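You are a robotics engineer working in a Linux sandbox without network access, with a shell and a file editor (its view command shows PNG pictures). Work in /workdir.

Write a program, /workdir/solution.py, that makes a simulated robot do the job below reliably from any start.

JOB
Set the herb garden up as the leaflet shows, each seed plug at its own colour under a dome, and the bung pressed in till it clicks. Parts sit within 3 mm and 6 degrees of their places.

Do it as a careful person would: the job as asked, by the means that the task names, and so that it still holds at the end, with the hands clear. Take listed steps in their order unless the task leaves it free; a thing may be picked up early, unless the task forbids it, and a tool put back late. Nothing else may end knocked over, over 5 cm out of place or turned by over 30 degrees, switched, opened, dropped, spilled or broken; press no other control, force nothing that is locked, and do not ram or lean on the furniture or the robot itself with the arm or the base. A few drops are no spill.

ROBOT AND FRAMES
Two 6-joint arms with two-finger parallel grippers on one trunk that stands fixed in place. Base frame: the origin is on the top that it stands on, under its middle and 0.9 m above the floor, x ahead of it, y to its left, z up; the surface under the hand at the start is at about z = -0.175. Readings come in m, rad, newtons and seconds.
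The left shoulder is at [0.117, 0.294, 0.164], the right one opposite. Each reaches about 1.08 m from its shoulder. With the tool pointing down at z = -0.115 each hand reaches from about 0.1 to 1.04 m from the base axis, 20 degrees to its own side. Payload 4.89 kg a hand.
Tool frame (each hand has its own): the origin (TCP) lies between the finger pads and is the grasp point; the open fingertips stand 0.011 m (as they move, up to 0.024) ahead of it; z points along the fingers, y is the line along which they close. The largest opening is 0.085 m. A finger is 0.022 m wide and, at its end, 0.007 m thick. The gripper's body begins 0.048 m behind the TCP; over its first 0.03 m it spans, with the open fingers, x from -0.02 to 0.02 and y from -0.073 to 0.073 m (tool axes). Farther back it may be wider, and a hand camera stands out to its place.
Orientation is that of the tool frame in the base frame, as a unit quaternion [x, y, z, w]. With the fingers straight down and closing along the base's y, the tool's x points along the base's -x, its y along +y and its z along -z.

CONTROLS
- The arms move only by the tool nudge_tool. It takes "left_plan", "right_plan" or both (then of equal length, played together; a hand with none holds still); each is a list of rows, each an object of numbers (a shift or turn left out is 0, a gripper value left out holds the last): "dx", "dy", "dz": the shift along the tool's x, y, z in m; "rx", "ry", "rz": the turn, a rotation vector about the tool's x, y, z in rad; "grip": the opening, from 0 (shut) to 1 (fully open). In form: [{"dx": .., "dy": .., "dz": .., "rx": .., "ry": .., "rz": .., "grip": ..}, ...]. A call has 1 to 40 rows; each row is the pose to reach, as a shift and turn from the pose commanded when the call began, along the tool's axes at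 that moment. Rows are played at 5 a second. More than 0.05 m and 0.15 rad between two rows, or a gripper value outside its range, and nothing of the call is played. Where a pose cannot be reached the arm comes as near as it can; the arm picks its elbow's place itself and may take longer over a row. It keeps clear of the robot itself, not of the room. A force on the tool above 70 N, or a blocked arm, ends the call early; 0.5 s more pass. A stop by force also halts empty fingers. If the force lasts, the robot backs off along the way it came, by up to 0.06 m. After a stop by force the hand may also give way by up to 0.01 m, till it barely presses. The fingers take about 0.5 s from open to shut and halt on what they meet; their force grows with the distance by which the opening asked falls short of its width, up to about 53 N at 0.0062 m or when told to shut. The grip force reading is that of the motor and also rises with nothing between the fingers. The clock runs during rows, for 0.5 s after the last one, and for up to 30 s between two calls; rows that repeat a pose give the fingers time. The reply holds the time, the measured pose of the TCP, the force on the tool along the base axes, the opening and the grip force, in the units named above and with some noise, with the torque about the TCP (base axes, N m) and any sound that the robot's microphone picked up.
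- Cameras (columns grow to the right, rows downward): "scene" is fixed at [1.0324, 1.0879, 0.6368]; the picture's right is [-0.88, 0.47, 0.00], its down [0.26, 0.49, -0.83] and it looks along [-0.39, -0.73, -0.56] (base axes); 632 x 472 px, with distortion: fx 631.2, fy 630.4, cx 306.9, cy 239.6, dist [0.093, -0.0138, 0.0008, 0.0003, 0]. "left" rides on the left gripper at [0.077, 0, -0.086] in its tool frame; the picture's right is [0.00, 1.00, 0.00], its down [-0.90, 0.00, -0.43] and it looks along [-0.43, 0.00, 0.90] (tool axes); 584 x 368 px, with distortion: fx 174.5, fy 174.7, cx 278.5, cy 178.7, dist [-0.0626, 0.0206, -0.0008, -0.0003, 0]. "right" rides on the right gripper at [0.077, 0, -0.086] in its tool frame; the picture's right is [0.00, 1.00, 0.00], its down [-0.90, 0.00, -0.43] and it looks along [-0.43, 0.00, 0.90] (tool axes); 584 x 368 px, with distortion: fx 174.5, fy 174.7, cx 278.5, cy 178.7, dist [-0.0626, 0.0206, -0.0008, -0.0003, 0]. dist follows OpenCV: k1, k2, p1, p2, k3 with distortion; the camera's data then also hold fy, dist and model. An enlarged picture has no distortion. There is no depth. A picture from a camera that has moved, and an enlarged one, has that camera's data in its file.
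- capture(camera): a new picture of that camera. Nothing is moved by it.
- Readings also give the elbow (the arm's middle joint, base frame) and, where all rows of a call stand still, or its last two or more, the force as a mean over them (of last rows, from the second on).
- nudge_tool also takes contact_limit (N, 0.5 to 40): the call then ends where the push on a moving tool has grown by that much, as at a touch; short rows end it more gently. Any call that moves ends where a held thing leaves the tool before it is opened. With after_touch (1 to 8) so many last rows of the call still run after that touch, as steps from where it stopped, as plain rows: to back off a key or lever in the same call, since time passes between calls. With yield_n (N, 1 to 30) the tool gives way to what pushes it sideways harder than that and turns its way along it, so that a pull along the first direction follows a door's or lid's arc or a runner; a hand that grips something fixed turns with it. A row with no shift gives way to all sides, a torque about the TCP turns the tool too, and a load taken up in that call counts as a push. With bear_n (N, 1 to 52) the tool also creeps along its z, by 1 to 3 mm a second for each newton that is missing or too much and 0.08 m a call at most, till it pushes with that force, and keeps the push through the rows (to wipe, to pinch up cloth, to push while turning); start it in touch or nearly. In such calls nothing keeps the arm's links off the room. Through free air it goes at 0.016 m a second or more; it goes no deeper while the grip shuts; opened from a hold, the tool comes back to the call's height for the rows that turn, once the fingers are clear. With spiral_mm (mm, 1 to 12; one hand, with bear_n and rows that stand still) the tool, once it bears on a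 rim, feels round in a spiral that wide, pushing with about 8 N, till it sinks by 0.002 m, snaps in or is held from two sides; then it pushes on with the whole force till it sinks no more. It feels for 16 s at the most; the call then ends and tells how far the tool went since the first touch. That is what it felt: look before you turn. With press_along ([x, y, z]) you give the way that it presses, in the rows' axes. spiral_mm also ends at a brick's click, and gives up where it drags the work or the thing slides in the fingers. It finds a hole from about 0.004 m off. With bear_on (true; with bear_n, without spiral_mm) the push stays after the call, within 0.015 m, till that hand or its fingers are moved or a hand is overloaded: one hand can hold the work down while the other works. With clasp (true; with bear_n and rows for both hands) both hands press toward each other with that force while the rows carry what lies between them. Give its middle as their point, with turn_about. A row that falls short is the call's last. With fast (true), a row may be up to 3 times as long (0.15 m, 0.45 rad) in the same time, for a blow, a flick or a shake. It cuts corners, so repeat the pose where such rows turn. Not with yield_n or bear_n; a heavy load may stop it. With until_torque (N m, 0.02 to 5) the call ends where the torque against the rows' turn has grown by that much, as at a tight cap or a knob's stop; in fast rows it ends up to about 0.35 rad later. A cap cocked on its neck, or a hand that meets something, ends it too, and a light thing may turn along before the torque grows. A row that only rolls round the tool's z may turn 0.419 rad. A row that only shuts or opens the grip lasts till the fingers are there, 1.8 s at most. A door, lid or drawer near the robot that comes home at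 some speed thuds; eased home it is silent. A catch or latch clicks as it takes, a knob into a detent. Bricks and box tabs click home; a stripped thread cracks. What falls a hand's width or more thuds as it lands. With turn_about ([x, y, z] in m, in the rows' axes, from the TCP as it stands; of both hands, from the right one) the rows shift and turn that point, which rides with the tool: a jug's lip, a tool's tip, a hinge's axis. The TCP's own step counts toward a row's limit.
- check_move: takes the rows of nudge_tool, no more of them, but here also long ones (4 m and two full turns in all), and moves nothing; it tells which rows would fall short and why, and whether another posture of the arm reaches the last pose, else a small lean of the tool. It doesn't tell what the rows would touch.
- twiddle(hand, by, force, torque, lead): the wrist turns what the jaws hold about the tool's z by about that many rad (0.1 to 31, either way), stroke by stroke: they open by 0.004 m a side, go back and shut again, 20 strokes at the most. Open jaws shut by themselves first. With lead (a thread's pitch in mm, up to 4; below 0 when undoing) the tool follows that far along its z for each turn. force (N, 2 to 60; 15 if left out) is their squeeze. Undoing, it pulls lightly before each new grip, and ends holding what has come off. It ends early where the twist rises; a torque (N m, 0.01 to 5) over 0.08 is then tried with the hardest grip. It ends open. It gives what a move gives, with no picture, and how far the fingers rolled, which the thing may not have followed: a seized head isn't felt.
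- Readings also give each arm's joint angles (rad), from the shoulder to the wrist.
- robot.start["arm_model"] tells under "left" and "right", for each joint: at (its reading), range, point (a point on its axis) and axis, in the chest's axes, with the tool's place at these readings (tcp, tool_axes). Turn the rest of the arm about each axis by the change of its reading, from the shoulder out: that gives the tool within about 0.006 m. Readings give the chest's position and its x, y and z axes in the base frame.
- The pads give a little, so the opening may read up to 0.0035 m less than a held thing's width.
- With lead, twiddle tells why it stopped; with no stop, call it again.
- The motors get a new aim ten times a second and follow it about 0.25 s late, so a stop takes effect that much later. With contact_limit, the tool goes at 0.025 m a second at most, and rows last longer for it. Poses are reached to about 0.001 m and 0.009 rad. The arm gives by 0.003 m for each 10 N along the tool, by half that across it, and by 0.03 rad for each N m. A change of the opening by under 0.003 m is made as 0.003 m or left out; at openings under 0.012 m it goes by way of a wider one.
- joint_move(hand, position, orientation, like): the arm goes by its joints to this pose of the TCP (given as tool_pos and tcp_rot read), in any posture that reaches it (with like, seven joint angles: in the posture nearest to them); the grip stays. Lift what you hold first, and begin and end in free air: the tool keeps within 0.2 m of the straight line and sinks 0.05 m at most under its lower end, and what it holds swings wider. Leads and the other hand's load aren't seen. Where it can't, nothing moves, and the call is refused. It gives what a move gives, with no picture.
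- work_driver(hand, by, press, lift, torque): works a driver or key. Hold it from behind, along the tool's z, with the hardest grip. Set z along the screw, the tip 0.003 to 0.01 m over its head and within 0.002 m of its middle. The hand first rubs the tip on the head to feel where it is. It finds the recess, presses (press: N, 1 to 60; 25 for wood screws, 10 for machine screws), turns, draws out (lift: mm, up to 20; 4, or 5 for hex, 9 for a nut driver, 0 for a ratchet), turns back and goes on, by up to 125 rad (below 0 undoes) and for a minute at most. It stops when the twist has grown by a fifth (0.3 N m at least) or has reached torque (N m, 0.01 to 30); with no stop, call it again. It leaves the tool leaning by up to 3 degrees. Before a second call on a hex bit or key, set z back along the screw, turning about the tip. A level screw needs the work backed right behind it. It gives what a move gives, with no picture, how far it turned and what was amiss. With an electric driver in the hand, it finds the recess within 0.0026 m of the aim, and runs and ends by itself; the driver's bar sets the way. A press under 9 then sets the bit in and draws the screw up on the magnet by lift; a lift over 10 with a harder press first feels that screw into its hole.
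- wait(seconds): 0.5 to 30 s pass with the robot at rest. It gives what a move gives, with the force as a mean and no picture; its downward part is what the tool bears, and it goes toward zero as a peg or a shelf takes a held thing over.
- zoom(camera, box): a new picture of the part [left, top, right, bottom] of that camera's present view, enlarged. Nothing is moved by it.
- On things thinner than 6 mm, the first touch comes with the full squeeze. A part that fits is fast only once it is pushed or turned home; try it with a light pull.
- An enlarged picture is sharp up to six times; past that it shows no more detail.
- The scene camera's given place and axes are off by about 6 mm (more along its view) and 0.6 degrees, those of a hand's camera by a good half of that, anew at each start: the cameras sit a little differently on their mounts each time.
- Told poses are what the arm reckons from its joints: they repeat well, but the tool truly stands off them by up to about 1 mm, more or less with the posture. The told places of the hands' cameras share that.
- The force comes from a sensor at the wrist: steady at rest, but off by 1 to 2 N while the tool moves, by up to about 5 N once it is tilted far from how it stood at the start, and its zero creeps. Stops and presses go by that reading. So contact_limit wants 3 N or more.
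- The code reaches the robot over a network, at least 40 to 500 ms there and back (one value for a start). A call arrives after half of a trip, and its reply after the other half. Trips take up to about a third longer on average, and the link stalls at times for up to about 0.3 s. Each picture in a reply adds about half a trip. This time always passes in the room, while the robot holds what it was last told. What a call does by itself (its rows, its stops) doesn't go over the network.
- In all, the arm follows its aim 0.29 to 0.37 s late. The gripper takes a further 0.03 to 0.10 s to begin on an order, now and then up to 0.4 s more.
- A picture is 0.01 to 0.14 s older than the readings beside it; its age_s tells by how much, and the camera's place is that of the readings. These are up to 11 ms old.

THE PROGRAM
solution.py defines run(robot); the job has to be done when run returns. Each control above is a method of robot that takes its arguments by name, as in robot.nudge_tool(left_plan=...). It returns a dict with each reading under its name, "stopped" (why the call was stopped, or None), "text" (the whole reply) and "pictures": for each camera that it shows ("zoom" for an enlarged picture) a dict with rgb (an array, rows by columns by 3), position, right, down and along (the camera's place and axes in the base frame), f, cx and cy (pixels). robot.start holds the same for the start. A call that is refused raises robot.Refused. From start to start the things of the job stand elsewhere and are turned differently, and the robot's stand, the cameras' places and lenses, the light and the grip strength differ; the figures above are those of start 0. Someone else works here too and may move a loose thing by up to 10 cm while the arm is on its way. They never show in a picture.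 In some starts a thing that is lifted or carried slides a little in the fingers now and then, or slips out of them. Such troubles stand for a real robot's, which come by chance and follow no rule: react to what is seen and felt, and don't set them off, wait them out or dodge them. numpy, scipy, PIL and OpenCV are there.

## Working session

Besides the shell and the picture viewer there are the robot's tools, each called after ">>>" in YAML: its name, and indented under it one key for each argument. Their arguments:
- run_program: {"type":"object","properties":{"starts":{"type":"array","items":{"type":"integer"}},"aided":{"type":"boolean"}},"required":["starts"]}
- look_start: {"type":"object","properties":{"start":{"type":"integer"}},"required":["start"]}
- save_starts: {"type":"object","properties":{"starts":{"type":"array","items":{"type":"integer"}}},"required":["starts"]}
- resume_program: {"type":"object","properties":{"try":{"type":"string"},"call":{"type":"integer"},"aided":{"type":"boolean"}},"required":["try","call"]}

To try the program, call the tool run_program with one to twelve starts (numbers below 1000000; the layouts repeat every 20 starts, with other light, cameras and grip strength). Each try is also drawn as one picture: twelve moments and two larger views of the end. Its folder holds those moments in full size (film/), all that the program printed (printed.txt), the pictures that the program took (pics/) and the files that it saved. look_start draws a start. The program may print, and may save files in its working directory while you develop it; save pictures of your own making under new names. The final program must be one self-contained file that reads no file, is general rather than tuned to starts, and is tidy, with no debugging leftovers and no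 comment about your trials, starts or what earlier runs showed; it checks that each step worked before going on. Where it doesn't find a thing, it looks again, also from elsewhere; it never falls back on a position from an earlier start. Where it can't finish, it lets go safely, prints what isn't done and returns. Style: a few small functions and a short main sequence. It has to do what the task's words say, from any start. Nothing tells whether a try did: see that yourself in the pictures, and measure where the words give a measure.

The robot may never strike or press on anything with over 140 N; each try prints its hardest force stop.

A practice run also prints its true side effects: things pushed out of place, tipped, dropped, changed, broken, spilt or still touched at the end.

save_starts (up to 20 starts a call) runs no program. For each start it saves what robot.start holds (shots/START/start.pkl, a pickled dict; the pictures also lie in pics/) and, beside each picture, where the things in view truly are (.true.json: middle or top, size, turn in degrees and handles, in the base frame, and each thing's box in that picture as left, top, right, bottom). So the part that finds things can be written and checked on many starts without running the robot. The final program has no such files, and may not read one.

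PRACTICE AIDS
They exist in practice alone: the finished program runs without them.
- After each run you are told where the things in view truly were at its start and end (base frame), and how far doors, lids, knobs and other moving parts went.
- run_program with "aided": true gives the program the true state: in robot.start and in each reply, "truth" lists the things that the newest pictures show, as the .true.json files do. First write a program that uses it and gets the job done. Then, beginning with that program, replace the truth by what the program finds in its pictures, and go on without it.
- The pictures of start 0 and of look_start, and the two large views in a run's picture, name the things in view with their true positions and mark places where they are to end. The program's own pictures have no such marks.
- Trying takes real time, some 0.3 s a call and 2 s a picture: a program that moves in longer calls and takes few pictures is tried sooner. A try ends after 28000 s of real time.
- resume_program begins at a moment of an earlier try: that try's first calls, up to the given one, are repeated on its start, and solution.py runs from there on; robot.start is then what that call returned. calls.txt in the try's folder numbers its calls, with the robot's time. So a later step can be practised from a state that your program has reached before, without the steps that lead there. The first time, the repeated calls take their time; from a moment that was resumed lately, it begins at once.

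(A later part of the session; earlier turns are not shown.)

```bash
cd /workdir && cat src/c_arm.py src/d_job.py
```

```text
# ---------------------------------------------------------------- arms

DOWN = np.diag([-1., 1, -1, 1])
WIDEST = .0852
GIVE = np.array([.15, .15, .3]) * MM     # of a hand that points down, for each newton


def pointing(place, yaw, lean=0):
    """A tool frame that points down, leant about the line along which the fingers close."""
    return frame(place, (0, 0, yaw)) @ frame(turn=(0, lean, 0)) @ DOWN


def heading(pose):
    return np.arctan2(-pose[0, 1], pose[1, 1])


def lean_of(pose):
    return np.arctan2(pose[2, 0], -pose[2, 2])


def between(start, end, step, angle=.13):
    """Poses along the straight way from start (left out) to end."""
    change = inverse(start) @ end
    turn = turn_of(change)
    count = int(max(np.linalg.norm(change[:3, 3]) / step, np.linalg.norm(turn) / angle)) + 1
    return [start @ frame(change[:3, 3] * k / count, turn * k / count) for k in range(1, count + 1)]


def row(change):
    return dict(zip(('dx', 'dy', 'dz', 'rx', 'ry', 'rz'), np.r_[change[:3, 3], turn_of(change)].tolist()))


def gripper_balls(opening):
    """Balls (x, y, z, radius) that cover the gripper and its camera, in the tool frame."""
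    half, tip = opening / MM / 2, finger_reach(opening) / MM
    finger = [(half, tip), (half + 7, tip), (half + 13, tip - 7), (half + 13, tip - 18), (half + 13, tip - 29),
              (half + 13, tip - 40), (half + 22, tip - 43), (half + 31, tip - 47)]
    balls = [(x, side * y, z, 0) for x in (-11, 0, 11) for side in (-1, 1) for y, z in finger]
    balls += [(0, side * y, z, 20) for side in (-1, 1) for y, z in ((half + 14, tip - 62), (50, -70), (50, -92))]
    balls += [(0, 0, -70, 22), (0, 0, -115, 42), (-40, 0, -110, 28), (55, 0, -108, 30), (82, 0, -104, 32)]
    return np.array(balls) * MM


class Arm:
    """One arm. Both share the dictionary of newest readings."""

    def __init__(self, robot, name, readings):
        self.robot, self.name, self.readings = robot, name, readings
        self.side = 1 if name == 'left' else -1
        self.base = np.add(robot.start['chest position'], robot.start['arm_model'][name]['point'][0])
        self.correction, self.cast = np.zeros(6), np.ones(3)
        self.lens = View(robot.start['pictures'][name], self.pose, self.opening, np.zeros(6), self.cast)
        self.mount = inverse(self.pose) @ self.lens.told
        self.rests = []                 # poses out of the other arm's way, each with its balls
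        self.held = self.hold = None    # the thing in the fingers and its frame in the tool's
        self.grasp = self.origin = None
        self.clicked = False

    @property
    def pose(self):
        result = frame(self.readings[self.name + '_tool_pos'])
        result[:3, :3] = Rotation.from_quat(self.readings[self.name + '_tcp_rot']).as_matrix()
        return result

    @property
    def opening(self):
        return self.readings[self.name + '_opening']

    @property
    def force(self):
        return np.array(self.readings[self.name + '_wrist_force'])

    @property
    def overloaded(self):
        """Whether too great a force stopped the last move."""
        return 'passed its limit' in (self.readings['stopped'] or '')

    def balls(self, tool, opening):
        """Balls that cover the arm with the tool at this pose, and the wrist's roll; None out of reach."""
        wrist = tool[:3, 3] - .242 * tool[:3, 2]
        span = wrist - self.base
        if np.hypot(*span[:2]) < .25:
            return None
        swing = np.arctan2(span[1], span[0]) + self.side * np.arcsin(.1333 / np.hypot(*span[:2]))
        out = np.array([np.cos(swing), np.sin(swing), 0])
        inward = self.side * np.cross(out, UP)
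        link = self.side * np.cross(inward, tool[:3, 2])
        link /= np.linalg.norm(link)
        knuckle = wrist - .1 * link
        reach = complex((knuckle - self.base) @ out, knuckle[2] - self.base[2])
        roll = np.arctan2(link @ tool[:3, 1], -link @ tool[:3, 0])
        if not .2 < abs(reach) < .8 or abs(roll) > 2.9:
            return None
        rise = np.angle(reach) + np.arccos((abs(reach) ** 2 + .425 ** 2 - .392 ** 2) / (2 * .425 * abs(reach)))
        elbow = self.base + .425 * (np.cos(rise) * out + np.sin(rise) * UP)
        limbs = [(wrist, tool[:3, 3] - .15 * tool[:3, 2], .05), (knuckle + .015 * inward, wrist, .058),
                 (knuckle - .15 * inward, knuckle, .058), (elbow, knuckle - .127 * inward, .058),
                 (self.base + .138 * inward, elbow + .138 * inward, .072), (self.base, self.base + .14 * inward, .075)]
        hand = gripper_balls(opening)
        return np.vstack([np.c_[carry(tool, hand[:, :3]), hand[:, 3]]]
                         + [np.c_[np.linspace(a, b, 6), np.full(6, r)] for a, b, r in limbs]), roll

    def sweep(self, start, end):
        """Poses along an arc round the arm's base, with the wrist rolling within its range."""
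        def polar(pose):
            place = complex(*(pose[:2, 3] - self.base[:2]))
            swing = np.angle(place) + self.side * np.arcsin(min(.1333 / abs(place), 1))
            return np.r_[np.angle(place), abs(place), pose[2, 3], swing + wrap(heading(pose) - swing),
                         turn_of(spin(-heading(pose)) @ pose @ DOWN)]
        a, b = polar(start), polar(end)
        change = abs(b - a)
        count = int(max((change[0] * max(a[1], b[1]) + change[1] + change[2]) / .04, change[3:].sum() / .135)) + 1
        return [frame((self.base[0] + r * np.cos(az), self.base[1] + r * np.sin(az), z), (0, 0, yaw))
                @ frame(turn=tilt) @ DOWN for az, r, z, yaw, *tilt in np.linspace(a, b, count + 1)[1:]]

    def nudge(self, rows, **options):
        before = self.pose
        reply = self.robot.nudge_tool(**{self.name + '_plan': rows}, **options)
        self.readings.update(reply)
        self.clicked |= any(sound in reply.get('heard', '') for sound in ('snap', 'click'))
        if self.held and not self.grasp.is_made(self.opening):
            kind, self.held = self.held.kind, None
            raise Slipped(Thing(kind, self.pose @ self.hold), Thing(kind, before @ self.hold))
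        return reply

    def follow(self, poses, opening=None, **options):
        """Plays the poses and tells whether it got through them."""
        size = 38 if options else 20
        for first in range(0, len(poses), size):
            part = between(self.pose, poses[first], .045, .145) + poses[first + 1:first + size]
            rows = [row(inverse(self.pose) @ pose) for pose in part]
            if opening is not None:
                rows[0]['grip'] = float(np.clip(opening / WIDEST, 0, 1))
            if self.nudge(rows, **options)['stopped'] or gap(self.pose, part[-1]) > 15 * MM:
                return False
        return True

    def move(self, goal, opening=None):
        return self.follow(between(self.pose, goal, .03) + [goal] * 2, opening)

    def settle(self, goal):
        """Moves to the goal and takes out what is left of the error."""
        for _ in range(3):
            if not self.move(goal) or (gap(self.pose, goal) < .3 * MM and skew(self.pose, goal) < .004):
                break

    def feel(self, goal, force, step=2 * MM):
        """Goes slowly to the goal and tells whether it met something on the way."""
        return not self.follow(between(self.pose, goal, step), contact_limit=force)

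    def grip(self, opening):
        self.nudge([{'grip': float(np.clip(opening / WIDEST, 0, 1))}] * 2)

    def wiggle(self):
        """Feels round for the mouth of the hole on whose rim the held part stands."""
        self.nudge([{}] * 2, bear_n=10, spiral_mm=3, press_along=(-self.pose[2, :3]).tolist())

    def press(self):
        """Presses down ever harder until there is a click, and keeps the tool from wandering under the load."""
        spot, zero = self.pose[:3, 3], self.force

        def push(newtons):
            shift = GIVE * (self.force - zero - newtons * UP) + (spot - self.pose[:3, 3]) * (1, 1, 0)
            self.nudge([row(frame(shift @ self.pose[:3, :3]))] * 2)

        for newtons in range(7, 57, 7):
            if not self.clicked:
                push(newtons)
        push(0)
        push(0)

    def look(self, points=None):
        """A picture of the hand's camera, enlarged round the points if any are given."""
        if points is None:
            picture = self.robot.capture(camera=self.name)['pictures'][self.name]
        else:
            self.lens.told = self.pose @ self.mount
            size, pixels = self.lens.size, np.clip(self.lens.project(points), 0, self.lens.size)
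            half = size * np.clip(((np.ptp(pixels, axis=0) + 12) / size).max(), 1 / 6, 1) / 2
            middle = np.clip((pixels.min(0) + pixels.max(0)) / 2, half, size - half)
            box = np.rint(np.r_[middle - half, middle + half]).astype(int).tolist()
            picture = self.robot.zoom(camera=self.name, box=box)['pictures']['zoom']
        return View(picture, self.pose, self.opening, self.correction, self.cast)

    def look_round(self, pose):
        """Pictures in three directions from about this pose."""
        for yaw in (0, -1.4, 1.4):
            self.move(pose @ spin(yaw))
            yield self.look()

    def viewpoint(self, target, distance, yaw, lean=0):
        """The tool pose from which the camera sees the target clear of the fingers."""
        tool = pointing((0, 0, 0), yaw, lean)
        return frame(target - carry(tool @ self.mount, distance * np.array([0, -.34, .94]))) @ tool


# ---------------------------------------------------------------- the table

SMALL = ('pump', 'cup', 'dome', 'bung', *SEEDS)
BODY = Shape(cone('any', 60, 60, 0, 900), *[cone('any', 80, 80, 0, 230, 60, y) for y in (-420, 420)],
             block('any', 360, 3000, -900, -5))
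HAND = len(gripper_balls(0))


class Bench:
    """The robot and what it knows of the table."""

    def __init__(self, robot):
        readings = dict(robot.start)
        self.arms = [Arm(robot, name, readings) for name in ('left', 'right')]
        self.loose, self.built, self.scenery = [], [], []
        self.missing = []   # loose things that are no longer where they were
        self.faint = []     # finds that a closer look did not bear out
        self.spots = []     # level places where a part may be put down
        self.level = None

    @property
    def things(self):
        return self.loose + self.built + self.scenery

    def other(self, arm):
        return self.arms[arm.side > 0]

    def cost(self, arm, tool, opening, margin=7 * MM, ignore=None):
        """Near 0 for an easy pose with the margin clear all round, over 1 where something would be touched."""
        posture = arm.balls(tool, opening)
        if posture is None:
            return 9
        balls, roll = posture
        room = [(thing.distance(balls[:, :3]) - balls[:, 3]).min() for thing in self.things if thing is not ignore]
        room += [(BODY.distance(balls[:HAND + 18, :3]) - balls[:HAND + 18, 3]).min(),
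                 max((apart(balls, parked) - .03 for _, parked in self.other(arm).rests), default=1),
                 (balls[:, 2] - balls[:, 3]).min() - self.level + margin / 2]
        return min(max(1 - min(room) / margin, 0), 8) + .02 * abs(roll) + .2 * max(abs(roll) - 2.5, 0)

    def travel(self, arm, goal, opening=None):
        """Up, across above everything on the way, and down to the goal. Tells whether the hand got there."""
        start = arm.pose
        load = gripper_balls(arm.opening)[:48:4, :3]
        if arm.held:
            load = np.vstack([load, carry(arm.hold, arm.held.shape.rims[::2, :3])])

        def route(height):
            ends = [raised(pose, max(height - pose[2, 3], 0)) for pose in (start, goal)]
            return ends[:1] + arm.sweep(*ends)

        def is_clear(poses, limit):
            points = np.vstack([carry(pose, load) for pose in poses])
            return (points[:, 2].min() > self.level + .072
                    and all(thing.distance(points).min() > .022 for thing in self.loose + self.built)
                    and all(self.cost(arm, pose, arm.opening) < limit for pose in poses[1:]))

        heights = np.arange(min(start[2, 3], goal[2, 3]), self.level + .42, .02)
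        limits = (max(min(self.cost(arm, goal, arm.opening), .9) + .1, .5), .7)
        routes = (route(height) for limit, height in product(limits, heights) if is_clear(route(height), limit))
        poses = next(routes, None)
        if poses is None:
            return False
        self.make_way(arm, poses + [goal])
        if gap(arm.pose, start) > .02:
            return self.travel(arm, goal, opening)
        poses = between(start, poses[0], .03) + poses + poses[-1:] + between(poses[-1], goal, .03) + [goal] * 2
        arm.follow(poses, opening)
        if arm.overloaded:
            self.scenery.append(Thing('obstacle', frame(arm.pose[:3, 3])))
        return gap(arm.pose, goal) < 6 * MM

    def make_way(self, arm, poses, mutual=True):
        """Sends the other arm to a rest from which it does not hinder these poses."""
        other = self.other(arm)
        needed = np.vstack([posture[0] for pose in poses if (posture := arm.balls(pose, .085))] or [[9] * 4])
        rest, _ = max(other.rests, key=lambda rest: min(apart(needed, rest[1]), .08) - .01 * gap(rest[0], other.pose))
        if gap(other.pose, rest) > .02:
            tops = [raised(other.pose, rise) for rise in np.linspace(max(rest[2, 3] - other.pose[2, 3], 0), 0, 12)]
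            top = next((pose for pose in tops if other.balls(pose, .085)), tops[-1])
            route = between(other.pose, top, .035) + [top] + other.sweep(top, rest) + [rest]
            if mutual and any(gap(arm.pose, pose) < .02 for pose, _ in arm.rests):
                self.make_way(other, route, False)
            other.follow(route)

    def withdraw(self):
        """Takes both hands up and aside."""
        for arm in self.arms:
            if arm.rests:
                self.travel(arm, arm.rests[len(arm.rests) // 2][0])

    def survey(self):
        """Finds the table, the leaflet and the tank, trues both cameras and notes the loose parts."""
        guess = self.arms[0].pose[2, 3] - .32
        views = [view for arm in self.arms for view in arm.look_round(raised(arm.pose, .1))]
        self.level = table_height(views, guess) - 4 * MM
        self.scenery = [thing for thing in find('leaflet', views, self.level, 20)
                        if thing.score > .25 and thing.pose[0, 3] > .12][:1]
        for arm in self.arms:
            rests = [frame(arm.base * (1, 1, 0), (0, 0, arm.side * swing)) @ pointing((.44, 0, self.level + .4), 0)
                     for swing in (-.2, 0, .3, .6, .9)]
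            rests = [pose for pose in rests if self.cost(arm, pose, .085, .025) < .5] or rests[:1]
            arm.rests = [(pose, arm.balls(pose, .085)[0]) for pose in rests]
        if not self.measure_tank(views):
            self.withdraw()
            views = [view for arm in self.arms for view in arm.look_round(arm.pose)]
            if not self.measure_tank(views):
                raise Stuck('the tank was not found')
        tank, views = self.built[0], [view.develop() for view in views]
        self.level = tank.pose[2, 3]
        ring = [carry(tank.pose @ spin(k * PI / 12), (.2, 0, 0)) for k in range(24)]
        self.spots = sorted(ring, key=lambda spot: patchiness(views, spot))[:8]
        for leaflet in self.scenery[:1]:
            fit(leaflet, views, (12, 8, 4), STANDING + (0, 0, 0, .02, 0, 0, 0, 0))
            self.scenery.append(Thing('lee', leaflet.pose @ inverse(leaflet.shape.stance)))
        views = [view.without([tank]) for view in views]
        for kind in GRASPS:
            found = find(kind, views, self.level + 3 * MM, 8 if kind in ('cup', 'dome', 'post') else 4)
            self.note(thing for thing in found if thing.score > .22)
        self.take_stock()
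        return tank

    def take_stock(self):
        """Looks closer at the crowd of small parts and at faint finds. The tall post must be known from the outset."""
        crowd = np.median([thing.middle for thing in self.loose if thing.kind in SMALL] or [self.guide.middle], axis=0)
        if view := self.visit(crowd, .36, .16):
            self.scan(view, SMALL, crowd, .22)
        self.faint = sorted((thing for thing in self.loose if not thing.is_distinct), key=lambda thing: -thing.score)
        self.loose = [thing for thing in self.loose if thing.is_distinct]
        for thing in self.faint:
            if thing.kind in self.lacking and (view := self.visit(thing.middle, .36, .16)):
                self.scan(view, self.lacking, thing.middle, .22)
        self.candidates('post')

    @property
    def lacking(self):
        return Counter(KIT) - Counter(thing.kind for thing in self.loose + self.built)

    def measure_tank(self, views):
        """Finds the tank by its outline and trues both cameras on it. Tells whether that worked."""
        found = find('tank', [view.plain() for view in views], self.level, 3)
        self.built = [tank for tank in found if tank.score > .4][:1]
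        return bool(self.built) and all(self.true_camera(arm, self.built[0]) for arm in self.arms)

    def true_camera(self, arm, tank):
        """Fits the camera's colour cast and mounting to pictures of the tank from several sides."""
        views, middle = [], carry(tank.pose, (0, .01, .05))
        for yaw, lean in ((-1.9, .35), (-.6, -.35), (.6, .35), (1.9, -.35)):
            poses = [arm.viewpoint(middle, .3, yaw * turn, lean * tilt) for turn in (1, .6) for tilt in (1, -1, 0)]
            pose = next((pose for pose in poses if self.cost(arm, pose, .085, .02) < .5), None)
            if pose is not None and self.travel(arm, pose):
                views.append(arm.look(tank.points()))
        if len(views) < 2:
            return False
        arm.cast[:] = colour_cast(views, tank)
        views = [view.develop() for view in views]
        return fit(tank, views, (20, 12, 8, 5, 3, 2, 1.5, 1), STANDING, camera=arm.correction).score > .4

    def note(self, found):
        """Enters finds among the loose things, in the stead of what was noted at their places."""
        def weight(thing):
            return thing.score * (1.5 if thing.shape.turns == 1 or thing.tilt > .3 else 1)

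        for thing in sorted(found, key=weight):
            if self.is_in_range(thing.middle) and not self.is_on_garden(thing):
                rivals = [other for other in self.loose if thing.overlaps(other) or other.overlaps(thing)]
                if all((other.kind == thing.kind and other.tilt < .3) or weight(other) < weight(thing)
                       for other in rivals):
                    self.loose = [other for other in self.loose if other not in rivals] + [thing]

    def scan(self, view, kinds, centre, reach):
        for kind in kinds:
            found = find(kind, [view], self.level + 3 * MM, 5, centre, reach)
            self.note(thing for thing in found if thing.is_distinct)

    def visit(self, target, distance, reach, lean=0):
        """A picture of the target's surroundings, taken by an empty hand; None if neither gets there."""
        def effort(way):
            arm, pose = way
            return (self.cost(arm, pose, arm.opening, .02) + gap(arm.pose, pose) / 5 + abs(pose[1, 3] - arm.base[1]) / 4
                    + abs(wrap(heading(pose) - heading(arm.pose))) / 30)

        ways = [(arm, arm.viewpoint(target, distance, yaw, lean))
                for arm in self.arms if not arm.held for yaw in np.arange(-3, 3.1, .5)]
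        for arm, pose in sorted(ways, key=effort)[:3]:
            if self.cost(arm, pose, arm.opening, .02) < .6 and self.travel(arm, pose):
                return arm.look(around(target, reach))
        return None

    def stereo(self, target, distance, reach):
        """Pictures of the target from two sides, as far as they can be had."""
        return [view for lean in (.35, -.35) if (view := self.visit(target, distance, reach, lean))]

    def is_possible(self, thing):
        """Whether the thing rests on something and runs into nothing."""
        points = thing.points()
        foot = points[:, 2].min() - self.level
        gaps = {other: other.distance(points) for other in self.things}
        hollow = ('deck', 'cup') if thing.kind in SEEDS else ('deck',)
        is_borne = foot < 17 * MM or min(map(min, gaps.values())) < 4 * MM
        return (is_borne and foot > -5 * MM and self.is_in_range(thing.middle)
                and all(np.mean(gaps[other] < -2 * MM) < .1 for other in gaps if other.kind not in hollow))

    def recheck(self, views, centre):
        """Follows the loose things round the centre; those that are gone are noted as missing."""
        for thing in [thing for thing in self.loose if np.linalg.norm(thing.middle - centre) < .16]:
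            others = [other for other in self.built + self.loose if other is not thing]
            if any(view.sample(view.clear, thing.points())[1].all() for view in views):
                seen = fit(copy(thing), [view.plain() for view in views], (8, 4, 2, 1), LOOSE, others)
                if seen.score > .3:
                    thing.pose = seen.pose
                else:
                    self.miss(thing)

    def guesses(self, last, views, reach):
        """The poses in which a thing may lie near its last one, the likeliest first."""
        known, guide = self.built + self.loose, self.guide
        views = [view.without(known) for view in views]
        floors = [self.level + 3 * MM]
        if guide.distance(np.r_[last.middle[:2], guide.middle[2]]) < reach + .04:
            floors.append(guide.pose[2, 3] + (6 if guide.kind == 'deck' else 12) * MM)
        count = 6 if reach > .1 else 14
        found = [thing for view, floor in product(views, floors)
                 for thing in find_fallen(last.kind, view, np.r_[last.middle[:2], floor], reach, count)]
        found += [last] if views else []
        for thing in found:
            fit(thing, views, (8, 5, 3, 1.5, 1, .6), FALLEN, self.built)
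            steady = min(abs(thing.tilt - tilt) for tilt in (0, 1.37, 1.53, PI)) < .1
            thing.score = all_round(thing, views, known) * (1 if steady else .87)
            if thing.kind in ('pump', *SEEDS) and reach < .1:
                thing.score *= .5 + .5 * np.mean([tip_shown(thing, view, known) for view in views])
        return sorted(filter(self.is_possible, found), key=lambda thing: -thing.score)

    def seek(self, last):
        """Looks for a thing that may now lie in any way near its last pose: first widely, then closely."""
        centre, span, spots = np.r_[last.middle[:2], self.level + .03], last.shape.span, []
        views = self.stereo(centre, .29, .15)
        self.recheck(views, centre)
        for rough in self.guesses(copy(last), views, .16):
            is_new = all(np.linalg.norm(rough.middle - spot) > .035 for spot in spots)
            if is_new and rough.score > .15 and len(spots) < 3:
                spots.append(rough.middle)
                views = self.stereo(rough.middle, .18 + span, 1.3 * span + .015)
                for thing in self.guesses(rough, views, span / 2 + .01)[:1]:
                    if thing.score > .4:
                        thing.sought = True
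                        self.loose.append(thing)
                        return True
        return False

    def miss(self, thing):
        """Strikes the thing off, to be looked for afresh; as a last resort if it may have been a false find."""
        self.loose = [other for other in self.loose if other is not thing]
        (self.missing if thing.score > .5 or thing.sought else self.faint).append(thing)

    def candidates(self, kind):
        """The loose things of a kind. While none is known, the hands look over the table bit by bit."""
        def known():
            return [thing for thing in self.loose if thing.kind == kind]

        for thing in [thing for thing in self.missing if thing.kind == kind]:
            if kind in self.lacking:
                self.missing.remove(thing)
                self.seek(thing)
        centre = self.built[0].pose[:3, 3]
        stations = [spot for spot in ground(centre, .42, .21, self.level).reshape(-1, 3) if self.is_in_range(spot, .5)]
        stations.sort(key=lambda spot: np.linalg.norm(spot - centre))
        for spot in stations:
            if not known() and (view := self.visit(spot, .38, .16)):
                self.scan(view, self.lacking, spot, .22)
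        for spot in [thing.pose[:3, 3] for thing in self.faint if thing.kind == kind] + stations:
            if not known():
                self.seek(Thing(kind, frame(spot)))
        return known()

    def is_in_range(self, point, reach=.6):
        """Whether the point is on the open table round the tank."""
        spot = np.r_[point[:2], self.level + .01]
        return (np.linalg.norm(spot - self.built[0].pose[:3, 3]) < reach and spot[0] > -.05
                and all(solid.distance(spot) > 0 for solid in (BODY, *self.scenery)))

    def is_on_garden(self, thing):
        return (abs(carry(inverse(self.built[0].pose), thing.middle)[:2]) < (.14, .08)).all()

    def take(self, thing):
        """Strikes the thing off, and remembers the level place that it leaves free."""
        self.loose.remove(thing)
        foot = thing.points()[:, 2].min()
        if foot < self.level + 8 * MM and thing.kind != 'post' and not self.is_on_garden(thing):
            offsets = [(-.06, 0, 0), (0, 0, 0), (.06, 0, 0)] if thing.kind == 'deck' else [thing.shape.middle]
            self.spots += [np.r_[spot[:2], foot] for spot in carry(thing.pose, offsets)]

    def free_spots(self, thing):
        """Level places near the thing with much room round them."""
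        def room(spot):
            return min(other.distance(spot + .02 * UP) for other in self.things if other is not thing)

        spots = sorted(self.spots, key=lambda spot: min(room(spot), .11) - .1 * np.linalg.norm(spot - thing.middle))
        return [spot for spot in spots[-6:] if room(spot) > .03]

    @property
    def guide(self):
        """The part by which the garden is followed."""
        return next((thing for thing in self.built if thing.kind == 'deck'), self.built[0])

    def track(self, view, cover=()):
        """Follows the garden by its deck, should it have been nudged. Tells whether it is still about there."""
        guide = self.guide
        seen, others = Thing(guide.kind, guide.pose), [thing for thing in (*self.built, *cover) if thing is not guide]
        if guide.kind == 'deck':
            fit(seen, [view], (4, 2, 1, .6), SEATED, others=others)
        if judge(seen, [view], others, .03) < (.33 if guide.kind == 'deck' else .12):
            return False
        self.shift(seen.pose @ inverse(guide.pose))
        return True

    def shift(self, change):
        for thing in self.built:
            thing.pose = change @ thing.pose

    def regard(self):
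        """A picture of the whole garden, which is searched for and measured anew."""
        tank, guide = self.built[0], self.guide
        for distance, reach in ((.3, .14), (.38, .22), (.44, .3)):
            view = self.visit(guide.pose[:3, 3], distance, reach)
            for seen in find(guide.kind, [view], guide.pose[2, 3], 4, guide.pose[:3, 3], .3) if view else ():
                seen.pose[2, 3] = guide.pose[2, 3]
                others = [Thing(thing.kind, seen.pose @ inverse(guide.pose) @ thing.pose)
                          for thing in self.built if thing is not guide]
                if fit(seen, [view], (4, 2, 1, .6), SEATED, others=others).score > .4:
                    self.shift(seen.pose @ inverse(guide.pose))
                    fit(tank, [view], (1.5, 1, .6), SEATED, others=self.built[1:])
                    return view
        raise Stuck('the garden was lost from sight')


def apart(balls, others):
    return (np.linalg.norm(balls[:, None, :3] - others[:, :3], axis=2) - balls[:, 3:] - others[:, 3]).min()
```

```bash
cd /workdir && cat src/e_main.py; cat dev.py
```

```text
# ---------------------------------------------------------------- grasps

# where the fingertips go on an upright part (y, z), its width there, and the opening that grips it
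GRASPS = {'pump': (0, 19, 32, 27), 'deck': (-29, 9, 12, 5), 'cup': (0, 34, 36, 30.5), 'dome': (0, 5, 44, 39),
          'bung': (0, 13, 22, 13), 'post': (0, 100, 16, 9), 'lamp': (0, 5, 30, 21),
          **{seed: (0, 42, 17, 12.5) for seed in SEEDS}}
# the same for one that has toppled (z, width, opening)
WAISTS = {'pump': (18, 32, 27), 'cup': (31.5, 44, 38), 'dome': (10, 44, 39), 'bung': (13, 22, 15), 'post': (112, 16, 9),
          **{seed: (33, 24.5, 18.5) for seed in SEEDS}}
LEANS = (-.8, -.55, 0, .55, .8, 1.05)
HOVER = 25 * MM
TAMPED = ('post', 'lamp')   # square parts, which may stick part of the way in
TAPERED = ('cup', *SEEDS)   # parts that centre themselves once they are nearly in


@dataclass
class Grasp:
    """The tool's frame in the part's, the part's width and the opening that grips it."""
    tool: np.ndarray
    width: float
    shut: float
    cost: float
    seats: bool     # whether the part can be put in its place when held so

    @property
    def open(self):
        return self.width + 9 * MM

    def is_made(self, opening):
        return max(self.shut + 1.2 * MM, self.width - 5.5 * MM) < opening < self.width + 3 * MM


@dataclass(eq=False)
class Place:
    """Where a part belongs: its offset from its host, and how far it slides in (mm)."""
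    kind: str
    host: 'Place'
    offset: tuple
    depth: float
    thing: Thing = None

    def poses(self):
        """The poses in which the part sits right."""
        seat = self.host.thing.pose @ frame(np.array(self.offset) * MM)
        count = SHAPES[self.kind].turns or 24
        return [seat @ spin(2 * PI * k / count) for k in range(count)]

    def nearest(self, pose):
        """The right pose that is least turned from this one."""
        seat = min(self.poses(), key=lambda seat: skew(seat, pose))
        return seat if SHAPES[self.kind].turns else seat @ spin(turn_of(inverse(seat) @ pose)[2])


@dataclass
class Plan:
    """A way to pick a thing up. With a rest, the tool pose for that, the thing is first put down the right way up."""
    cost: float
    arm: Arm
    thing: Thing
    grasp: Grasp
    rest: np.ndarray = None

    @property
    def tool(self):
        return self.thing.pose @ self.grasp.tool


def upright_grasps(thing):
    """Grasps from above the part's top. Steeply leant ones only serve to draw a round part out of a tight corner."""
    y, z, width, shut = np.array(GRASPS[thing.kind]) * MM
    count = {0: 24, 1: 2, 4: 4}[thing.shape.turns]
    for lean, turn in product((0, .17, -.17, .35, -.35, .55, -.55, .8, -.8), range(count)):
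        tool = pointing((0, y, z + (4 + 11 * min(abs(lean), .35)) * MM), PI / 2 + 2 * PI * turn / count, lean)
        yield Grasp(tool @ frame((0, 0, 4 * MM - finger_reach(width))), width, shut, abs(lean) + thing.tilt / 2,
                    abs(lean) < .4 or thing.shape.turns > 0)


def waist_grasps(thing):
    """Grasps across a toppled part, with the fingers closing along a level line."""
    z, width, shut = np.array(WAISTS[thing.kind]) * MM
    waist, axis = carry(thing.pose, z * UP), thing.pose[:3, 2]
    room = waist[2] - thing.points()[:, 2].min() - 2 * MM
    for turn, lean in product(np.arange(0, 2 * PI, PI if abs(axis[2]) < .97 else PI / 6), LEANS):
        beyond = min((room - 11 * MM * abs(np.sin(lean))) / np.cos(lean), 7 * MM)
        tool = pointing(waist, np.arctan2(axis[1], axis[0]) + turn, lean) @ frame((0, 0, beyond - finger_reach(width)))
        yield Grasp(inverse(thing.pose) @ tool, width, shut, .6, thing.kind == 'post')


def end_grasps(thing):
    """Grasps on both ends of a part that lies too close to something to be taken by its waist."""
    length, axis = 2 * thing.shape.middle[2], thing.pose[:3, 2]
    for turn, lean in product((PI / 2, -PI / 2), (0, .3, -.3)):
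        tips = pointing(thing.middle, np.arctan2(axis[1], axis[0]) + turn, lean)
        tool = tips @ frame((0, 0, 5 * MM - finger_reach(length)))
        yield Grasp(inverse(thing.pose) @ tool, length, length - 6 * MM, .8, False)


def grasps(thing):
    if thing.tilt < .8:
        yield from upright_grasps(thing)
    if thing.tilt > .3 and thing.kind in WAISTS:
        yield from waist_grasps(thing)
    if abs(thing.tilt - PI / 2) < .35 and not thing.shape.turns:
        yield from end_grasps(thing)


def overlook(tool, height):
    """A pose above and beside the tool's, leant but little, from which the camera sees past the fingers."""
    ahead = np.interp(lean_of(tool), (.35, .8), (.025, .11))
    place = tool[:3, 3] + carry(spin(heading(tool)), (ahead, .02, height))
    return pointing(place, heading(tool), np.clip(lean_of(tool), -.35, .35))


def pick_height(bench, thing, tool):
    return max(bench.level + .1, thing.points()[:, 2].max() + .045) + .024 - tool[2, 3]


def way_cost(bench, arm, tool, height, grasp, ignore=None):
    """The cost of going down to a pose with the fingers just open, and of looking at it from above."""
    if tool[2, 2] > -.45:
        return 9
    poses = [tool, raised(tool, height / 3), raised(tool, height * 2 / 3), overlook(tool, height)]
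    costs = [bench.cost(arm, pose, grasp.open, ignore=ignore) for pose in poses]
    return max(costs) if max(costs[2:]) < 1 else 9


def pick_cost(bench, plan):
    return way_cost(bench, plan.arm, plan.tool, pick_height(bench, plan.thing, plan.tool), plan.grasp, plan.thing)


def best_seat(bench, arm, place, hold, grasp):
    """The cost and tool pose of the easiest way to seat a part that is held so."""
    return min(((way_cost(bench, arm, tool, place.depth * MM + 2 * HOVER, grasp, place.host.thing), tool)
                for tool in (seat @ inverse(hold) for seat in place.poses())), key=lambda way: way[0])


def righting_cost(bench, arm, part, opening, ignore):
    """The cost of leaning over the top of a lying part, as a hand must that is to stand it up."""
    yaw = np.arctan2(part.pose[1, 2], part.pose[0, 2])
    return min(bench.cost(arm, pointing(part.middle + .02 * UP, yaw + turn, lean), opening, .02, ignore)
               for turn, lean in ((0, .8), (PI, -.8)))


def best_rest(bench, plan):
    """The cost and tool pose of the best way to put a toppled part down: upright, or else at least lying free."""
    thing, arm, lean = plan.thing, plan.arm, lean_of(plan.tool)
    axis = (spin(-heading(plan.tool)) @ thing.pose)[:3, 2]
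    leans = {tilt: lean + wrap(tilt - np.arctan2(axis[0], axis[2])) for tilt in (0, PI / 2, -PI / 2)}
    if abs(axis[1]) > .7:
        leans = {PI / 2: 0}
    ways = [(9, None)]
    for tilt in [tilt for tilt in leans if LEANS[0] - .05 < leans[tilt] < LEANS[-1] + .05]:
        for spot, yaw in product(bench.free_spots(thing), np.arange(8) * PI / 4):
            tool = pointing((0, 0, 0), yaw, leans[tilt])
            part = Thing(thing.kind, tool @ inverse(plan.grasp.tool))
            tool[:3, 3] = spot - (*part.middle[:2], part.points()[:, 2].min())
            cost = way_cost(bench, arm, tool, .09, plan.grasp, thing) + .1 * gap(tool, plan.tool)
            if tilt:
                part.pose = tool @ inverse(plan.grasp.tool)
                cost += .8 + min(righting_cost(bench, arm, part, plan.grasp.open, thing), 1)
            ways.append((cost + .3 * abs(tool[1, 3] - arm.base[1]), tool))
    return min(ways, key=lambda way: way[0])


def best_plan(bench, things, place, failed):
    """The arm, thing and grasp that serve best both to pick the part and to put it down again, if there are any."""
    plans = [Plan(0, arm, thing, grasp) for thing in things for arm in bench.arms for grasp in grasps(thing)]
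    for plan in plans:
        plan.cost = (bench.cost(plan.arm, plan.tool, plan.grasp.open, ignore=plan.thing) + plan.grasp.cost
                     + .3 * abs(plan.tool[1, 3] - plan.arm.base[1]) + 2 * max(.55 - plan.thing.score, 0)
                     + sum(.9 * np.exp(-3 * np.linalg.norm((plan.tool - tool)[:3] * (1, 1, 1, 50))) for tool in failed))
    best, endings = Plan(6, None, None, None), {}
    for plan in sorted(plans, key=lambda plan: plan.cost):
        if plan.cost + .03 > best.cost:
            break
        way = plan.arm, plan.thing, *plan.grasp.tool[0 if plan.thing.shape.turns else 2:].round(3).flat
        if way not in endings:      # it is the same for all turns about a round part's axis
            endings[way] = ((best_seat(bench, plan.arm, place, inverse(plan.grasp.tool), plan.grasp)[0], None)
                            if plan.grasp.seats else best_rest(bench, plan))
        cost, plan.rest = endings[way]
        plan.cost += max(pick_cost(bench, plan) - .06, 0) + max(cost - .06, 0)
        best = min(best, plan, key=lambda plan: plan.cost)
    return best if best.arm else None


# ---------------------------------------------------------------- picking and placing

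def inspect(bench, arm, thing):
    """Measures the thing and notes its neighbours. If it has gone or may have toppled, looks for it and says so."""
    last, centre, upright = copy(thing), thing.middle, thing.tilt < .3
    view = arm.look(np.vstack([thing.points(), around(centre, .07)]))
    bench.loose.remove(thing)
    fit(thing, [view.plain()], (8, 4, 2, 1, .6), LOOSE if upright else LYING, bench.built)
    bench.scan(view, SMALL, centre, .11)
    rivals = [other.score for other in bench.loose if other.kind != thing.kind and other.overlaps(thing)]
    if thing.score < (.42 if upright else .3) or judge(thing, [view], bench.built) < max(rivals, default=0):
        bench.scan(arm.look(), [thing.kind], centre, .25)
        if not any(other.kind == thing.kind and np.linalg.norm(other.middle - centre) < .15 for other in bench.loose):
            bench.miss(last)
        return False
    bench.loose = [other for other in bench.loose if not other.overlaps(thing)]
    if thing.sought or thing.kind == 'dome' or thing.score > .6:
        bench.loose.append(thing)
        return True
    thing.sought = True
    if not bench.seek(thing):
        bench.loose.append(thing)
    return False


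def pick(bench, plan):
    """Carries out the plan if the thing is where it was expected. Tells whether the hand holds it."""
    arm, thing, grasp = plan.arm, plan.thing, plan.grasp
    aimed, expected, height = plan.tool, pick_cost(bench, plan), pick_height(bench, thing, plan.tool)
    if not bench.travel(arm, overlook(aimed, height), grasp.open) or not inspect(bench, arm, thing):
        return False
    if gap(plan.tool, aimed) > 12 * MM or pick_cost(bench, plan) > max(expected + .2, .5):
        return False
    above, outlook = raised(plan.tool, height), arm.pose
    if arm.move(above) and gap(arm.pose, above) < 3 * MM:
        arm.settle(raised(above, -30 * MM))
        if not arm.feel(plan.tool, 4, 4 * MM) or gap(arm.pose, plan.tool) < 2.5 * MM:
            arm.grip(grasp.shut)
            if grasp.is_made(arm.opening) and not arm.overloaded:
                bench.take(thing)
                arm.held, arm.grasp, arm.origin, arm.hold = thing, grasp, arm.pose, inverse(arm.pose) @ thing.pose
                arm.hold[1, 3] = inverse(grasp.tool)[1, 3]
                return True
            arm.grip(grasp.open)
            bench.miss(thing)
        arm.move(above)
    arm.move(outlook)
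    return False


def let_go(arm):
    """Opens the fingers and draws the hand up clear of the part."""
    part, arm.held, tool = arm.held, None, arm.pose
    part.pose = tool @ arm.hold
    arm.grip(arm.grasp.open)
    height = part.points()[:, 2].max() + .07 - tool[2, 3]
    arm.follow(between(tool, raised(tool, height), .015) + [raised(tool, height)])
    arm.move(overlook(tool, height))
    return part


def put_down(bench, arm, rest):
    """Sets the held part down by touch: at the rest, or where it is if the way there is barred."""
    bench.travel(arm, raised(rest, .03))
    foot = Thing(arm.held.kind, arm.pose @ arm.hold).points()[:, 2].min()
    arm.feel(raised(arm.pose, bench.level - .01 - foot), 4)
    return let_go(arm)


def fetch(bench, place):
    """Picks a part for the place, standing it up first if need be, and returns the arm that holds it."""
    failed = []
    for _ in range(16):
        things = bench.candidates(place.kind)
        if not things:
            raise Stuck(f'no {place.kind} was found')
        astray = [thing for thing in things if bench.is_on_garden(thing)]
        plan = best_plan(bench, astray or things, place, failed)
        if plan is None:
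            for thing in astray or things:
                bench.miss(thing)
        elif not pick(bench, plan):
            failed.append(plan.tool)
        elif plan.rest is None:
            return plan.arm
        else:
            bench.seek(put_down(bench, plan.arm, plan.rest))
    raise Stuck(f'the {place.kind} could not be picked up')


def measure_hold(arm, view):
    """Measures the held part, which may have slid or tipped in the fingers. The best of several searches counts."""
    pads, expected = arm.pose @ frame((0, 0, .015)), arm.pose @ arm.hold
    tips, widths = (0,), [(2,), (4, 2), (8, 4, 2)]
    if arm.held.shape.turns:
        tips, widths = (0, -.07, .07, -.14, .14, -.21, .21), widths[:2]
    fits = [fit(Thing(arm.held.kind, pads @ frame(turn=(0, tip, 0)) @ inverse(pads) @ expected), [view.plain()],
                (*coarse, 1, .6, .4), IN_HAND, pivot=pads) for tip, coarse in product(tips, widths)]
    best = max(fits, key=lambda part: part.score - skew(expected, part.pose) / 2)
    if best.score > .3:
        arm.hold = inverse(arm.pose) @ best.pose
    arm.held.pose, arm.held.score = arm.pose @ arm.hold, best.score


def measure(bench, arm, place, tool):
    """Measures the held part and its place. Returns the tool pose that seats it, and whether the garden was seen."""
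    part, host = arm.held, place.host.thing
    mouth = raised(place.nearest(tool @ arm.hold), place.depth * MM)[:3, 3]
    view = arm.look(np.vstack([carry(arm.pose @ arm.hold, part.shape.rims[:, :3]), around(mouth, .045)]))
    measure_hold(arm, view)
    seen = bench.track(view, [part])
    if seen and host.kind in ('cup', 'post'):
        lean = .02 * (host.kind == 'post')
        others = [thing for thing in bench.built + [part] if thing is not host]
        again = fit(Thing(host.kind, host.pose), [view], (2, 1, .6), (MM, MM, 0, lean, lean, .01, 0, 0), others)
        host.pose = again.pose if again.score > .3 else host.pose
    return place.nearest(tool @ arm.hold) @ inverse(arm.hold), seen


def press_home(bench, arm, place, tool):
    """Presses the bung till it clicks. A new grip, a quarter turn round, sets straight one that has gone askew."""
    home = place.nearest(tool @ arm.hold)
    across = min((home @ spin(turn) @ inverse(arm.hold) for turn in (PI / 2, -PI / 2)),
                 key=lambda pose: bench.cost(arm, pose, arm.grasp.open, ignore=place.host.thing))
    arm.press()
    for pose in (across, tool, across):
        if arm.clicked:
            return
        part, arm.held = arm.held, None
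        arm.grip(arm.grasp.open)
        arm.settle(raised(pose, 5 * MM))
        arm.held = part
        arm.grip(arm.grasp.shut)
        arm.press()
    if not arm.clicked:
        let_go(arm)
        raise Stuck('the bung would not click')


def ease_in(bench, arm, place, tool):
    """Lowers the part by touch, feeling round for the mouth if it lands on the rim. Tells whether it went in."""
    def is_within(height):
        return arm.pose[2, 3] < tool[2, 3] + height * MM

    arm.clicked = False
    above, below = raised(tool, (place.depth + 4) * MM), raised(tool, -8 * MM)
    if arm.feel(above, 8, 5 * MM):
        return False
    arm.settle(above)
    if not arm.feel(below, 5):
        return False
    if place.kind == 'bung':
        press_home(bench, arm, place, tool)
        return True
    enough = 11 if place.kind in TAMPED else 5 if place.kind in TAPERED else 2.5
    if not is_within(2.5):
        arm.feel(below, 15 if place.kind in TAMPED else 10, MM)
    if not is_within(enough):
        arm.wiggle()
    return is_within(enough)


def approach(bench, arm, hover):
    """Carries the held part over its place. Below the garden's top it goes by touch, as the garden may have moved."""
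    top = max(thing.points()[:, 2].max() for thing in bench.built)
    foot = Thing(arm.held.kind, hover @ arm.hold).points()[:, 2].min()
    return (bench.travel(arm, raised(hover, max(top + .015 - foot, 0)))
            and not arm.feel(hover, 6, 4 * MM) and arm.move(hover))


def seat(bench, arm, place):
    """Carries the held part to its place and puts it in. Tells whether that worked."""
    height = place.depth * MM + HOVER
    for attempt in range(3):
        if attempt:
            bench.regard()
        cost, tool = best_seat(bench, arm, place, arm.hold, arm.grasp)
        if cost > 6 or not approach(bench, arm, raised(tool, height)):
            continue
        for _ in range(3):
            aimed, (tool, seen) = tool, measure(bench, arm, place, tool)
            if gap(tool, aimed) < 2.5 * MM and skew(tool, aimed) < .03:
                break
            arm.move(raised(tool, height))
        if attempt and arm.held.score < .3:
            break
        if attempt or (seen and arm.held.score > .3):
            if ease_in(bench, arm, place, tool):
                return True
            arm.move(raised(tool, height))
    return False


def tamp(bench, arm, place):
    """Presses a part home with the shut fingers."""
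    top = carry(place.poses()[0], (SHAPES[place.kind].rims[:, 2].max() + finger_reach(0)) * UP)
    turn = min(np.arange(-2, 3) * PI / 4,
               key=lambda turn: bench.cost(arm, pointing(top, heading(arm.pose) + turn), 0) + abs(turn) / 10)
    tool = pointing(top, heading(arm.pose) + turn)
    if bench.travel(arm, raised(tool, .035), 0):
        arm.feel(raised(tool, -8 * MM), 18, 3 * MM)
        arm.move(raised(tool, .035))
        arm.move(overlook(tool, .05), .04)


def sits_right(bench, views, place, part):
    """Whether the pictures show the part in its place."""
    for view in views:
        bench.track(view, [part])
    views = [view.plain() for view in views]
    part.pose = right = place.poses()[0]
    fit(part, views, (5, 2.5, 1, .6), PLACED, bench.built)
    error = inverse(right) @ part.pose
    if (part.score < (.27 if part.kind == 'lamp' else .4) or abs(error[2, 3]) > 3 * MM
            or gap(right, part.pose) > 6 * MM or skew(right, part.pose) > .1):
        return False
    part.pose = frame((*error[:2, 3] @ right[:2, :2].T, 0)) @ right
    fit(part, views, (1.5, 1, .6), SEATED, bench.built)
    if part.kind == 'deck':
        bench.shift(part.pose @ inverse(right))
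    return True


def sits_right_from_two_sides(bench, place, part):
    bench.built.append(part)
    views = bench.stereo(part.middle, .18 + part.shape.span, part.shape.span + .04)
    bench.built.remove(part)
    return bool(views) and sits_right(bench, views, place, part)


def finish(bench, arm, place):
    """Lets go of a part that has gone in and checks it. Tells whether it sits right; if not, it is looked for."""
    part = let_go(arm)
    if part.kind in TAMPED:
        tamp(bench, arm, place)
    view = arm.look(np.vstack([part.points(), around(part.middle, .05)]))
    if sits_right(bench, [view], place, part) or sits_right_from_two_sides(bench, place, part):
        place.thing = part
        bench.built.append(part)
        return True
    bench.seek(part)
    return False


def mend(bench, place):
    """Makes sure that a part is still in its place, and puts it back if it is not."""
    bench.built.remove(place.thing)
    if sits_right_from_two_sides(bench, place, place.thing):
        bench.built.append(place.thing)
    else:
        bench.seek(place.thing)
        assemble(bench, place)


def assemble(bench, place):
    """Fetches a part, seats it and checks it. One that falls or sits badly is looked for and taken again."""
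    for attempt in range(6):
        if attempt and place.kind == 'lamp':
            mend(bench, place.host)
        try:
            arm = fetch(bench, place)
            if not seat(bench, arm, place):
                bench.seek(put_down(bench, arm, arm.origin))
            elif finish(bench, arm, place):
                return
        except Slipped as slip:
            any(map(bench.seek, slip.args))
    raise Stuck(f'the {place.kind} does not sit right')


def colours_of(view, deck):
    """The seed colour that is marked beside each hole."""
    hues = [np.angle(np.mean(np.exp(1j * np.radians(view.sample(view.hsv[..., 0], carry(
        deck.pose, [((x + k) * MM, y * MM, 6 * MM) for k in range(-10, 11, 2)]))[0])))) for x, y in MARKS]
    return max(permutations(SEEDS), key=lambda seeds: sum(np.cos(hue - np.radians(COLOURS[seed][0]))
                                                          for hue, seed in zip(hues, seeds)))


def steps(bench):
    """The places in the leaflet's order."""
    tank = Place('tank', None, (0, 0, 0), 0, bench.survey())
    yield Place('pump', tank, (*CRADLE, 12), 10)
    bench.regard()
    yield (deck := Place('deck', tank, (0, 0, 62), 8))
    seeds = colours_of(bench.regard(), deck.thing)
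    cups = [Place('cup', deck, (*hole, -24), 30) for hole in HOLES]
    yield from cups
    for cup, seed in zip(cups, seeds):
        yield Place(seed, cup, (0, 0, 3), 39)
    for cup in cups:
        yield Place('dome', cup, (0, 0, 32.5), 26)
    yield Place('bung', deck, (*BUNG_HOLE, 0), 6)
    yield (post := Place('post', tank, (*SOCKET, 45), 25))
    yield Place('lamp', post, (0, 0, 125), 20)


def park(bench):
    """Sets down whatever is still held and takes both hands away."""
    for arm in bench.arms:
        if arm.held:
            with suppress(Slipped):
                put_down(bench, arm, arm.origin)
    bench.withdraw()


def run(robot):
    bench = Bench(robot)
    try:
        for place in steps(bench):
            assemble(bench, place)
    except (Stuck, robot.Refused) as reason:
        left = Counter(KIT) - Counter(thing.kind for thing in bench.built)
        print(f'Stopped: {reason}. Not done:', ', '.join(f'{count} x {kind}' for kind, count in left.items()))
    park(bench)

# ================================================================ dev hooks
import pickle as _pk, time as _tm, sys as _sys, traceback as _tb
LOG = dict(views=[], fits=[], notes=[], events=[])
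_out = []; HARD = 2300
def say(*a): _out.append(' '.join(map(str, a)))
def _f(p):
    z = p[:3, 2]
    return '(%.1f %.1f %.1f) y%.0f t%.1f' % (*(p[:3, 3] * 1000), np.degrees(np.arctan2(p[1, 0], p[0, 0])), np.degrees(np.arccos(np.clip(z[2], -1, 1))))
def _v(x): return '[' + ' '.join('%.1f' % a for a in x) + ']'
_look = Arm.look
def _look2(self, points=None):
    v = _look(self, points); v.id = len(LOG['views'])
    LOG['views'].append(dict(hand=self.name, tool=self.pose, opening=self.opening, cal=self.correction.copy(), cast=self.cast.copy(), told=v.told, truth=LOG.get('truth'), t=self.readings['t'], who=_sys._getframe(1).f_code.co_name,
                             pic={k: x for k, x in LOG['pic'].items() if k != 'rgb'}, png=cv2.imencode('.png', LOG['pic']['rgb'])[1]))
    return v
Arm.look = _look2
_fit = fit
def fit(thing, views, widths, *a, **k):
    first = thing.pose.copy(); r = _fit(thing, views, widths, *a, **k)
    who = _sys._getframe(1).f_code.co_name
    if who not in ('find', 'guesses') or thing.score > .3: LOG['fits'].append(dict(who=who, kind=thing.kind, views=[v.id for v in views], first=first, pose=thing.pose.copy(), score=thing.score, others=[(o.kind, o.pose.copy()) for o in k.get('others', ())]))
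    if who not in ('find', '<listcomp>', 'guesses', 'measure_hold'):
        d = inverse(first) @ thing.pose
        say('  fit', who, thing.kind, [v.id for v in views], _f(thing.pose), 's%.2f' % thing.score + ('/%.2f' % judge(thing, views, k.get('others', ()), .03) if who == 'track' else ''), 'moved', _v((thing.pose - first)[:3, 3] * 1000), _v(np.degrees(turn_of(d))),
              ('cal ' + _v(k['camera'] * 1000)) if k.get('camera') is not None else '')
    return r
class _Spy:
    def __init__(s, r): s.r = r; s.start = r.start; s.Refused = r.Refused; s.n = 0
    def __getattr__(s, name):
        def call(**k):
            rep = getattr(s.r, name)(**k); s.n += 1
            if rep.get('t', 0) > HARD: raise RuntimeError('hard time cap')
            if rep.get('pictures'): LOG['pic'] = list(rep['pictures'].values())[0]; LOG['truth'] = rep.get('truth')
            extra = {a: b for a, b in rep.items() if not a.startswith(('left_', 'right_', 'chest', 'stopped')) and a not in ('t', 'text', 'pictures', 'truth') and 'joints allow' not in a and 'so far' not in a}
            h = 'left' if 'left_plan' in k else 'right'
            if name == 'nudge_tool' and (rep['stopped'] or extra or len(k) > 1 or len(k[h + '_plan'][0]) < 3 or len(k[h + '_plan']) == 2):
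                st = (rep['stopped'] or '').replace('the force on the tool changed by as much as was asked', 'touch').replace('; the commanded pose', '|').split('|')[0].split('): ')[-1]
                say('  #%d t%.0f' % (s.n, rep['t']), h, ' '.join('%s=%s' % (a, b) for a, b in k.items() if 'plan' not in a and a != 'press_along'), _v(np.array(rep[h + '_tool_pos']) * 1000), 'F', _v(rep[h + '_wrist_force']), 'open %.1f' % (rep[h + '_opening'] * 1000), rep[h + '_grip_force'], st[:200], ('!! ' + str(extra)) if extra else '')
            LOG['notes'].append((s.n, name, rep['text']))
            return rep
        return call
def _wrap(name, before=None, after=None):
    old = globals()[name]
    def new(*a, **k):
        if before: before(*a, **k)
        r = old(*a, **k)
        if after: after(r, *a, **k)
        return r
    globals()[name] = new
def _a(bench, place):
    say('==', place.kind, place.offset, 'cpu %.0f' % _tm.process_time(), 'call', bench.arms[0].robot.n)
    if place.kind == 'pump':
        for t in bench.loose + bench.scenery: say('  loose', t.kind, _f(t.pose), round(t.score, 2))
_wrap('assemble', _a)
_wrap('best_plan', None, lambda r, b, things, *a: say('  NO PLAN', [(t.kind, _f(t.pose)) for t in things]) if r is None else say('  plan cost %.2f' % r.cost, r.arm.name, _f(r.thing.pose), 'tool', _v(r.tool[:3, 3] * 1000), 'y%.0f l%.0f' % (np.degrees(heading(r.tool)), np.degrees(lean_of(r.tool))), 'of', len(things), '' if r.rest is None else 'REST %s y%.0f l%.0f' % (_v(r.rest[:3, 3] * 1000), np.degrees(heading(r.rest)), np.degrees(lean_of(r.rest)))))
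_guesses = Bench.guesses
def _guesses2(self, last, views, reach):
    e = dict(kind=last.kind, last=last.pose.copy(), centre=last.middle, reach=reach, views=[v.id for v in views], built=[(t.kind, t.pose.copy()) for t in self.built], loose=[(t.kind, t.pose.copy()) for t in self.loose], level=self.level)
    LOG['events'].append(e); r = _guesses(self, last, views, reach); e['found'] = [(t.pose.copy(), t.score) for t in r]
    say('  SEEK' if reach > .15 else '    CLOSE', len(LOG['events']) - 1, last.kind, e['views'], ' | '.join('%s t%.0f %.2f' % (_v(t.middle * 1000), np.degrees(t.tilt), t.score) for t in r[:2])); return r
Bench.guesses = _guesses2
_wrap('ease_in', None, lambda r, b, arm, place, tool: say('  eased', place.kind, r, 'off', _v((arm.pose - tool)[:3, 3] * 1000)))
_wrap('sits_right', None, lambda r, bench, views, place, part: say('  sits', place.kind, r, 'in tank', _f(inverse(bench.built[0].pose) @ part.pose)))
_mh = measure_hold
def measure_hold(arm, view):
    first = arm.pose @ arm.hold; _mh(arm, view); p = arm.held.pose
    say('  hold', arm.held.kind, [view.id], _f(p), 's%.2f' % arm.held.score, 'moved', _v((p - first)[:3, 3] * 1000), _v(np.degrees(turn_of(inverse(first) @ p))))
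_wrap('colours_of', None, lambda r, *a: say('  colours', r))
def _after_park(r, bench):
    if not bench.built: return
    rb = bench.arms[0].robot; p = rb.start['pictures']['scene']
    d = carry(bench.built[0].pose, (0, 0, .09)) - np.array(p['position']); z = d @ np.array(p['along'])
    u, v = p['cx'] + p['f'] * (d @ np.array(p['right'])) / z, p['cy'] + p['f'] * (d @ np.array(p['down'])) / z
    h = p['f'] * .17 / z
    rb.zoom(camera='scene', box=[int(max(u - h, 0)), int(max(v - .75 * h, 0)), int(min(u + h, 631)), int(min(v + .75 * h, 471))])
    say('END t %.0f' % bench.arms[0].readings['t'], 'tank', _f(bench.built[0].pose))
_wrap('park', None, _after_park)
_run = run
def run(robot):
    t0 = _tm.time(); c0 = _tm.process_time()
    try:
        _run(_Spy(robot))
    except Exception:
        say(_tb.format_exc()); raise
    finally:
        LOG.pop('pic', 0); _pk.dump(LOG, open('log.pkl', 'wb')); open('dev.txt', 'w').write('\n'.join(_out) + '\n'); print('real %.0f s cpu %.0f s' % (_tm.time() - t0, _tm.process_time() - c0))
_wrap('colour_cast', None, lambda r, views, tank: say('  cast', np.round(r, 2), 'means', [int(v.raw.mean()) for v in views]))
```

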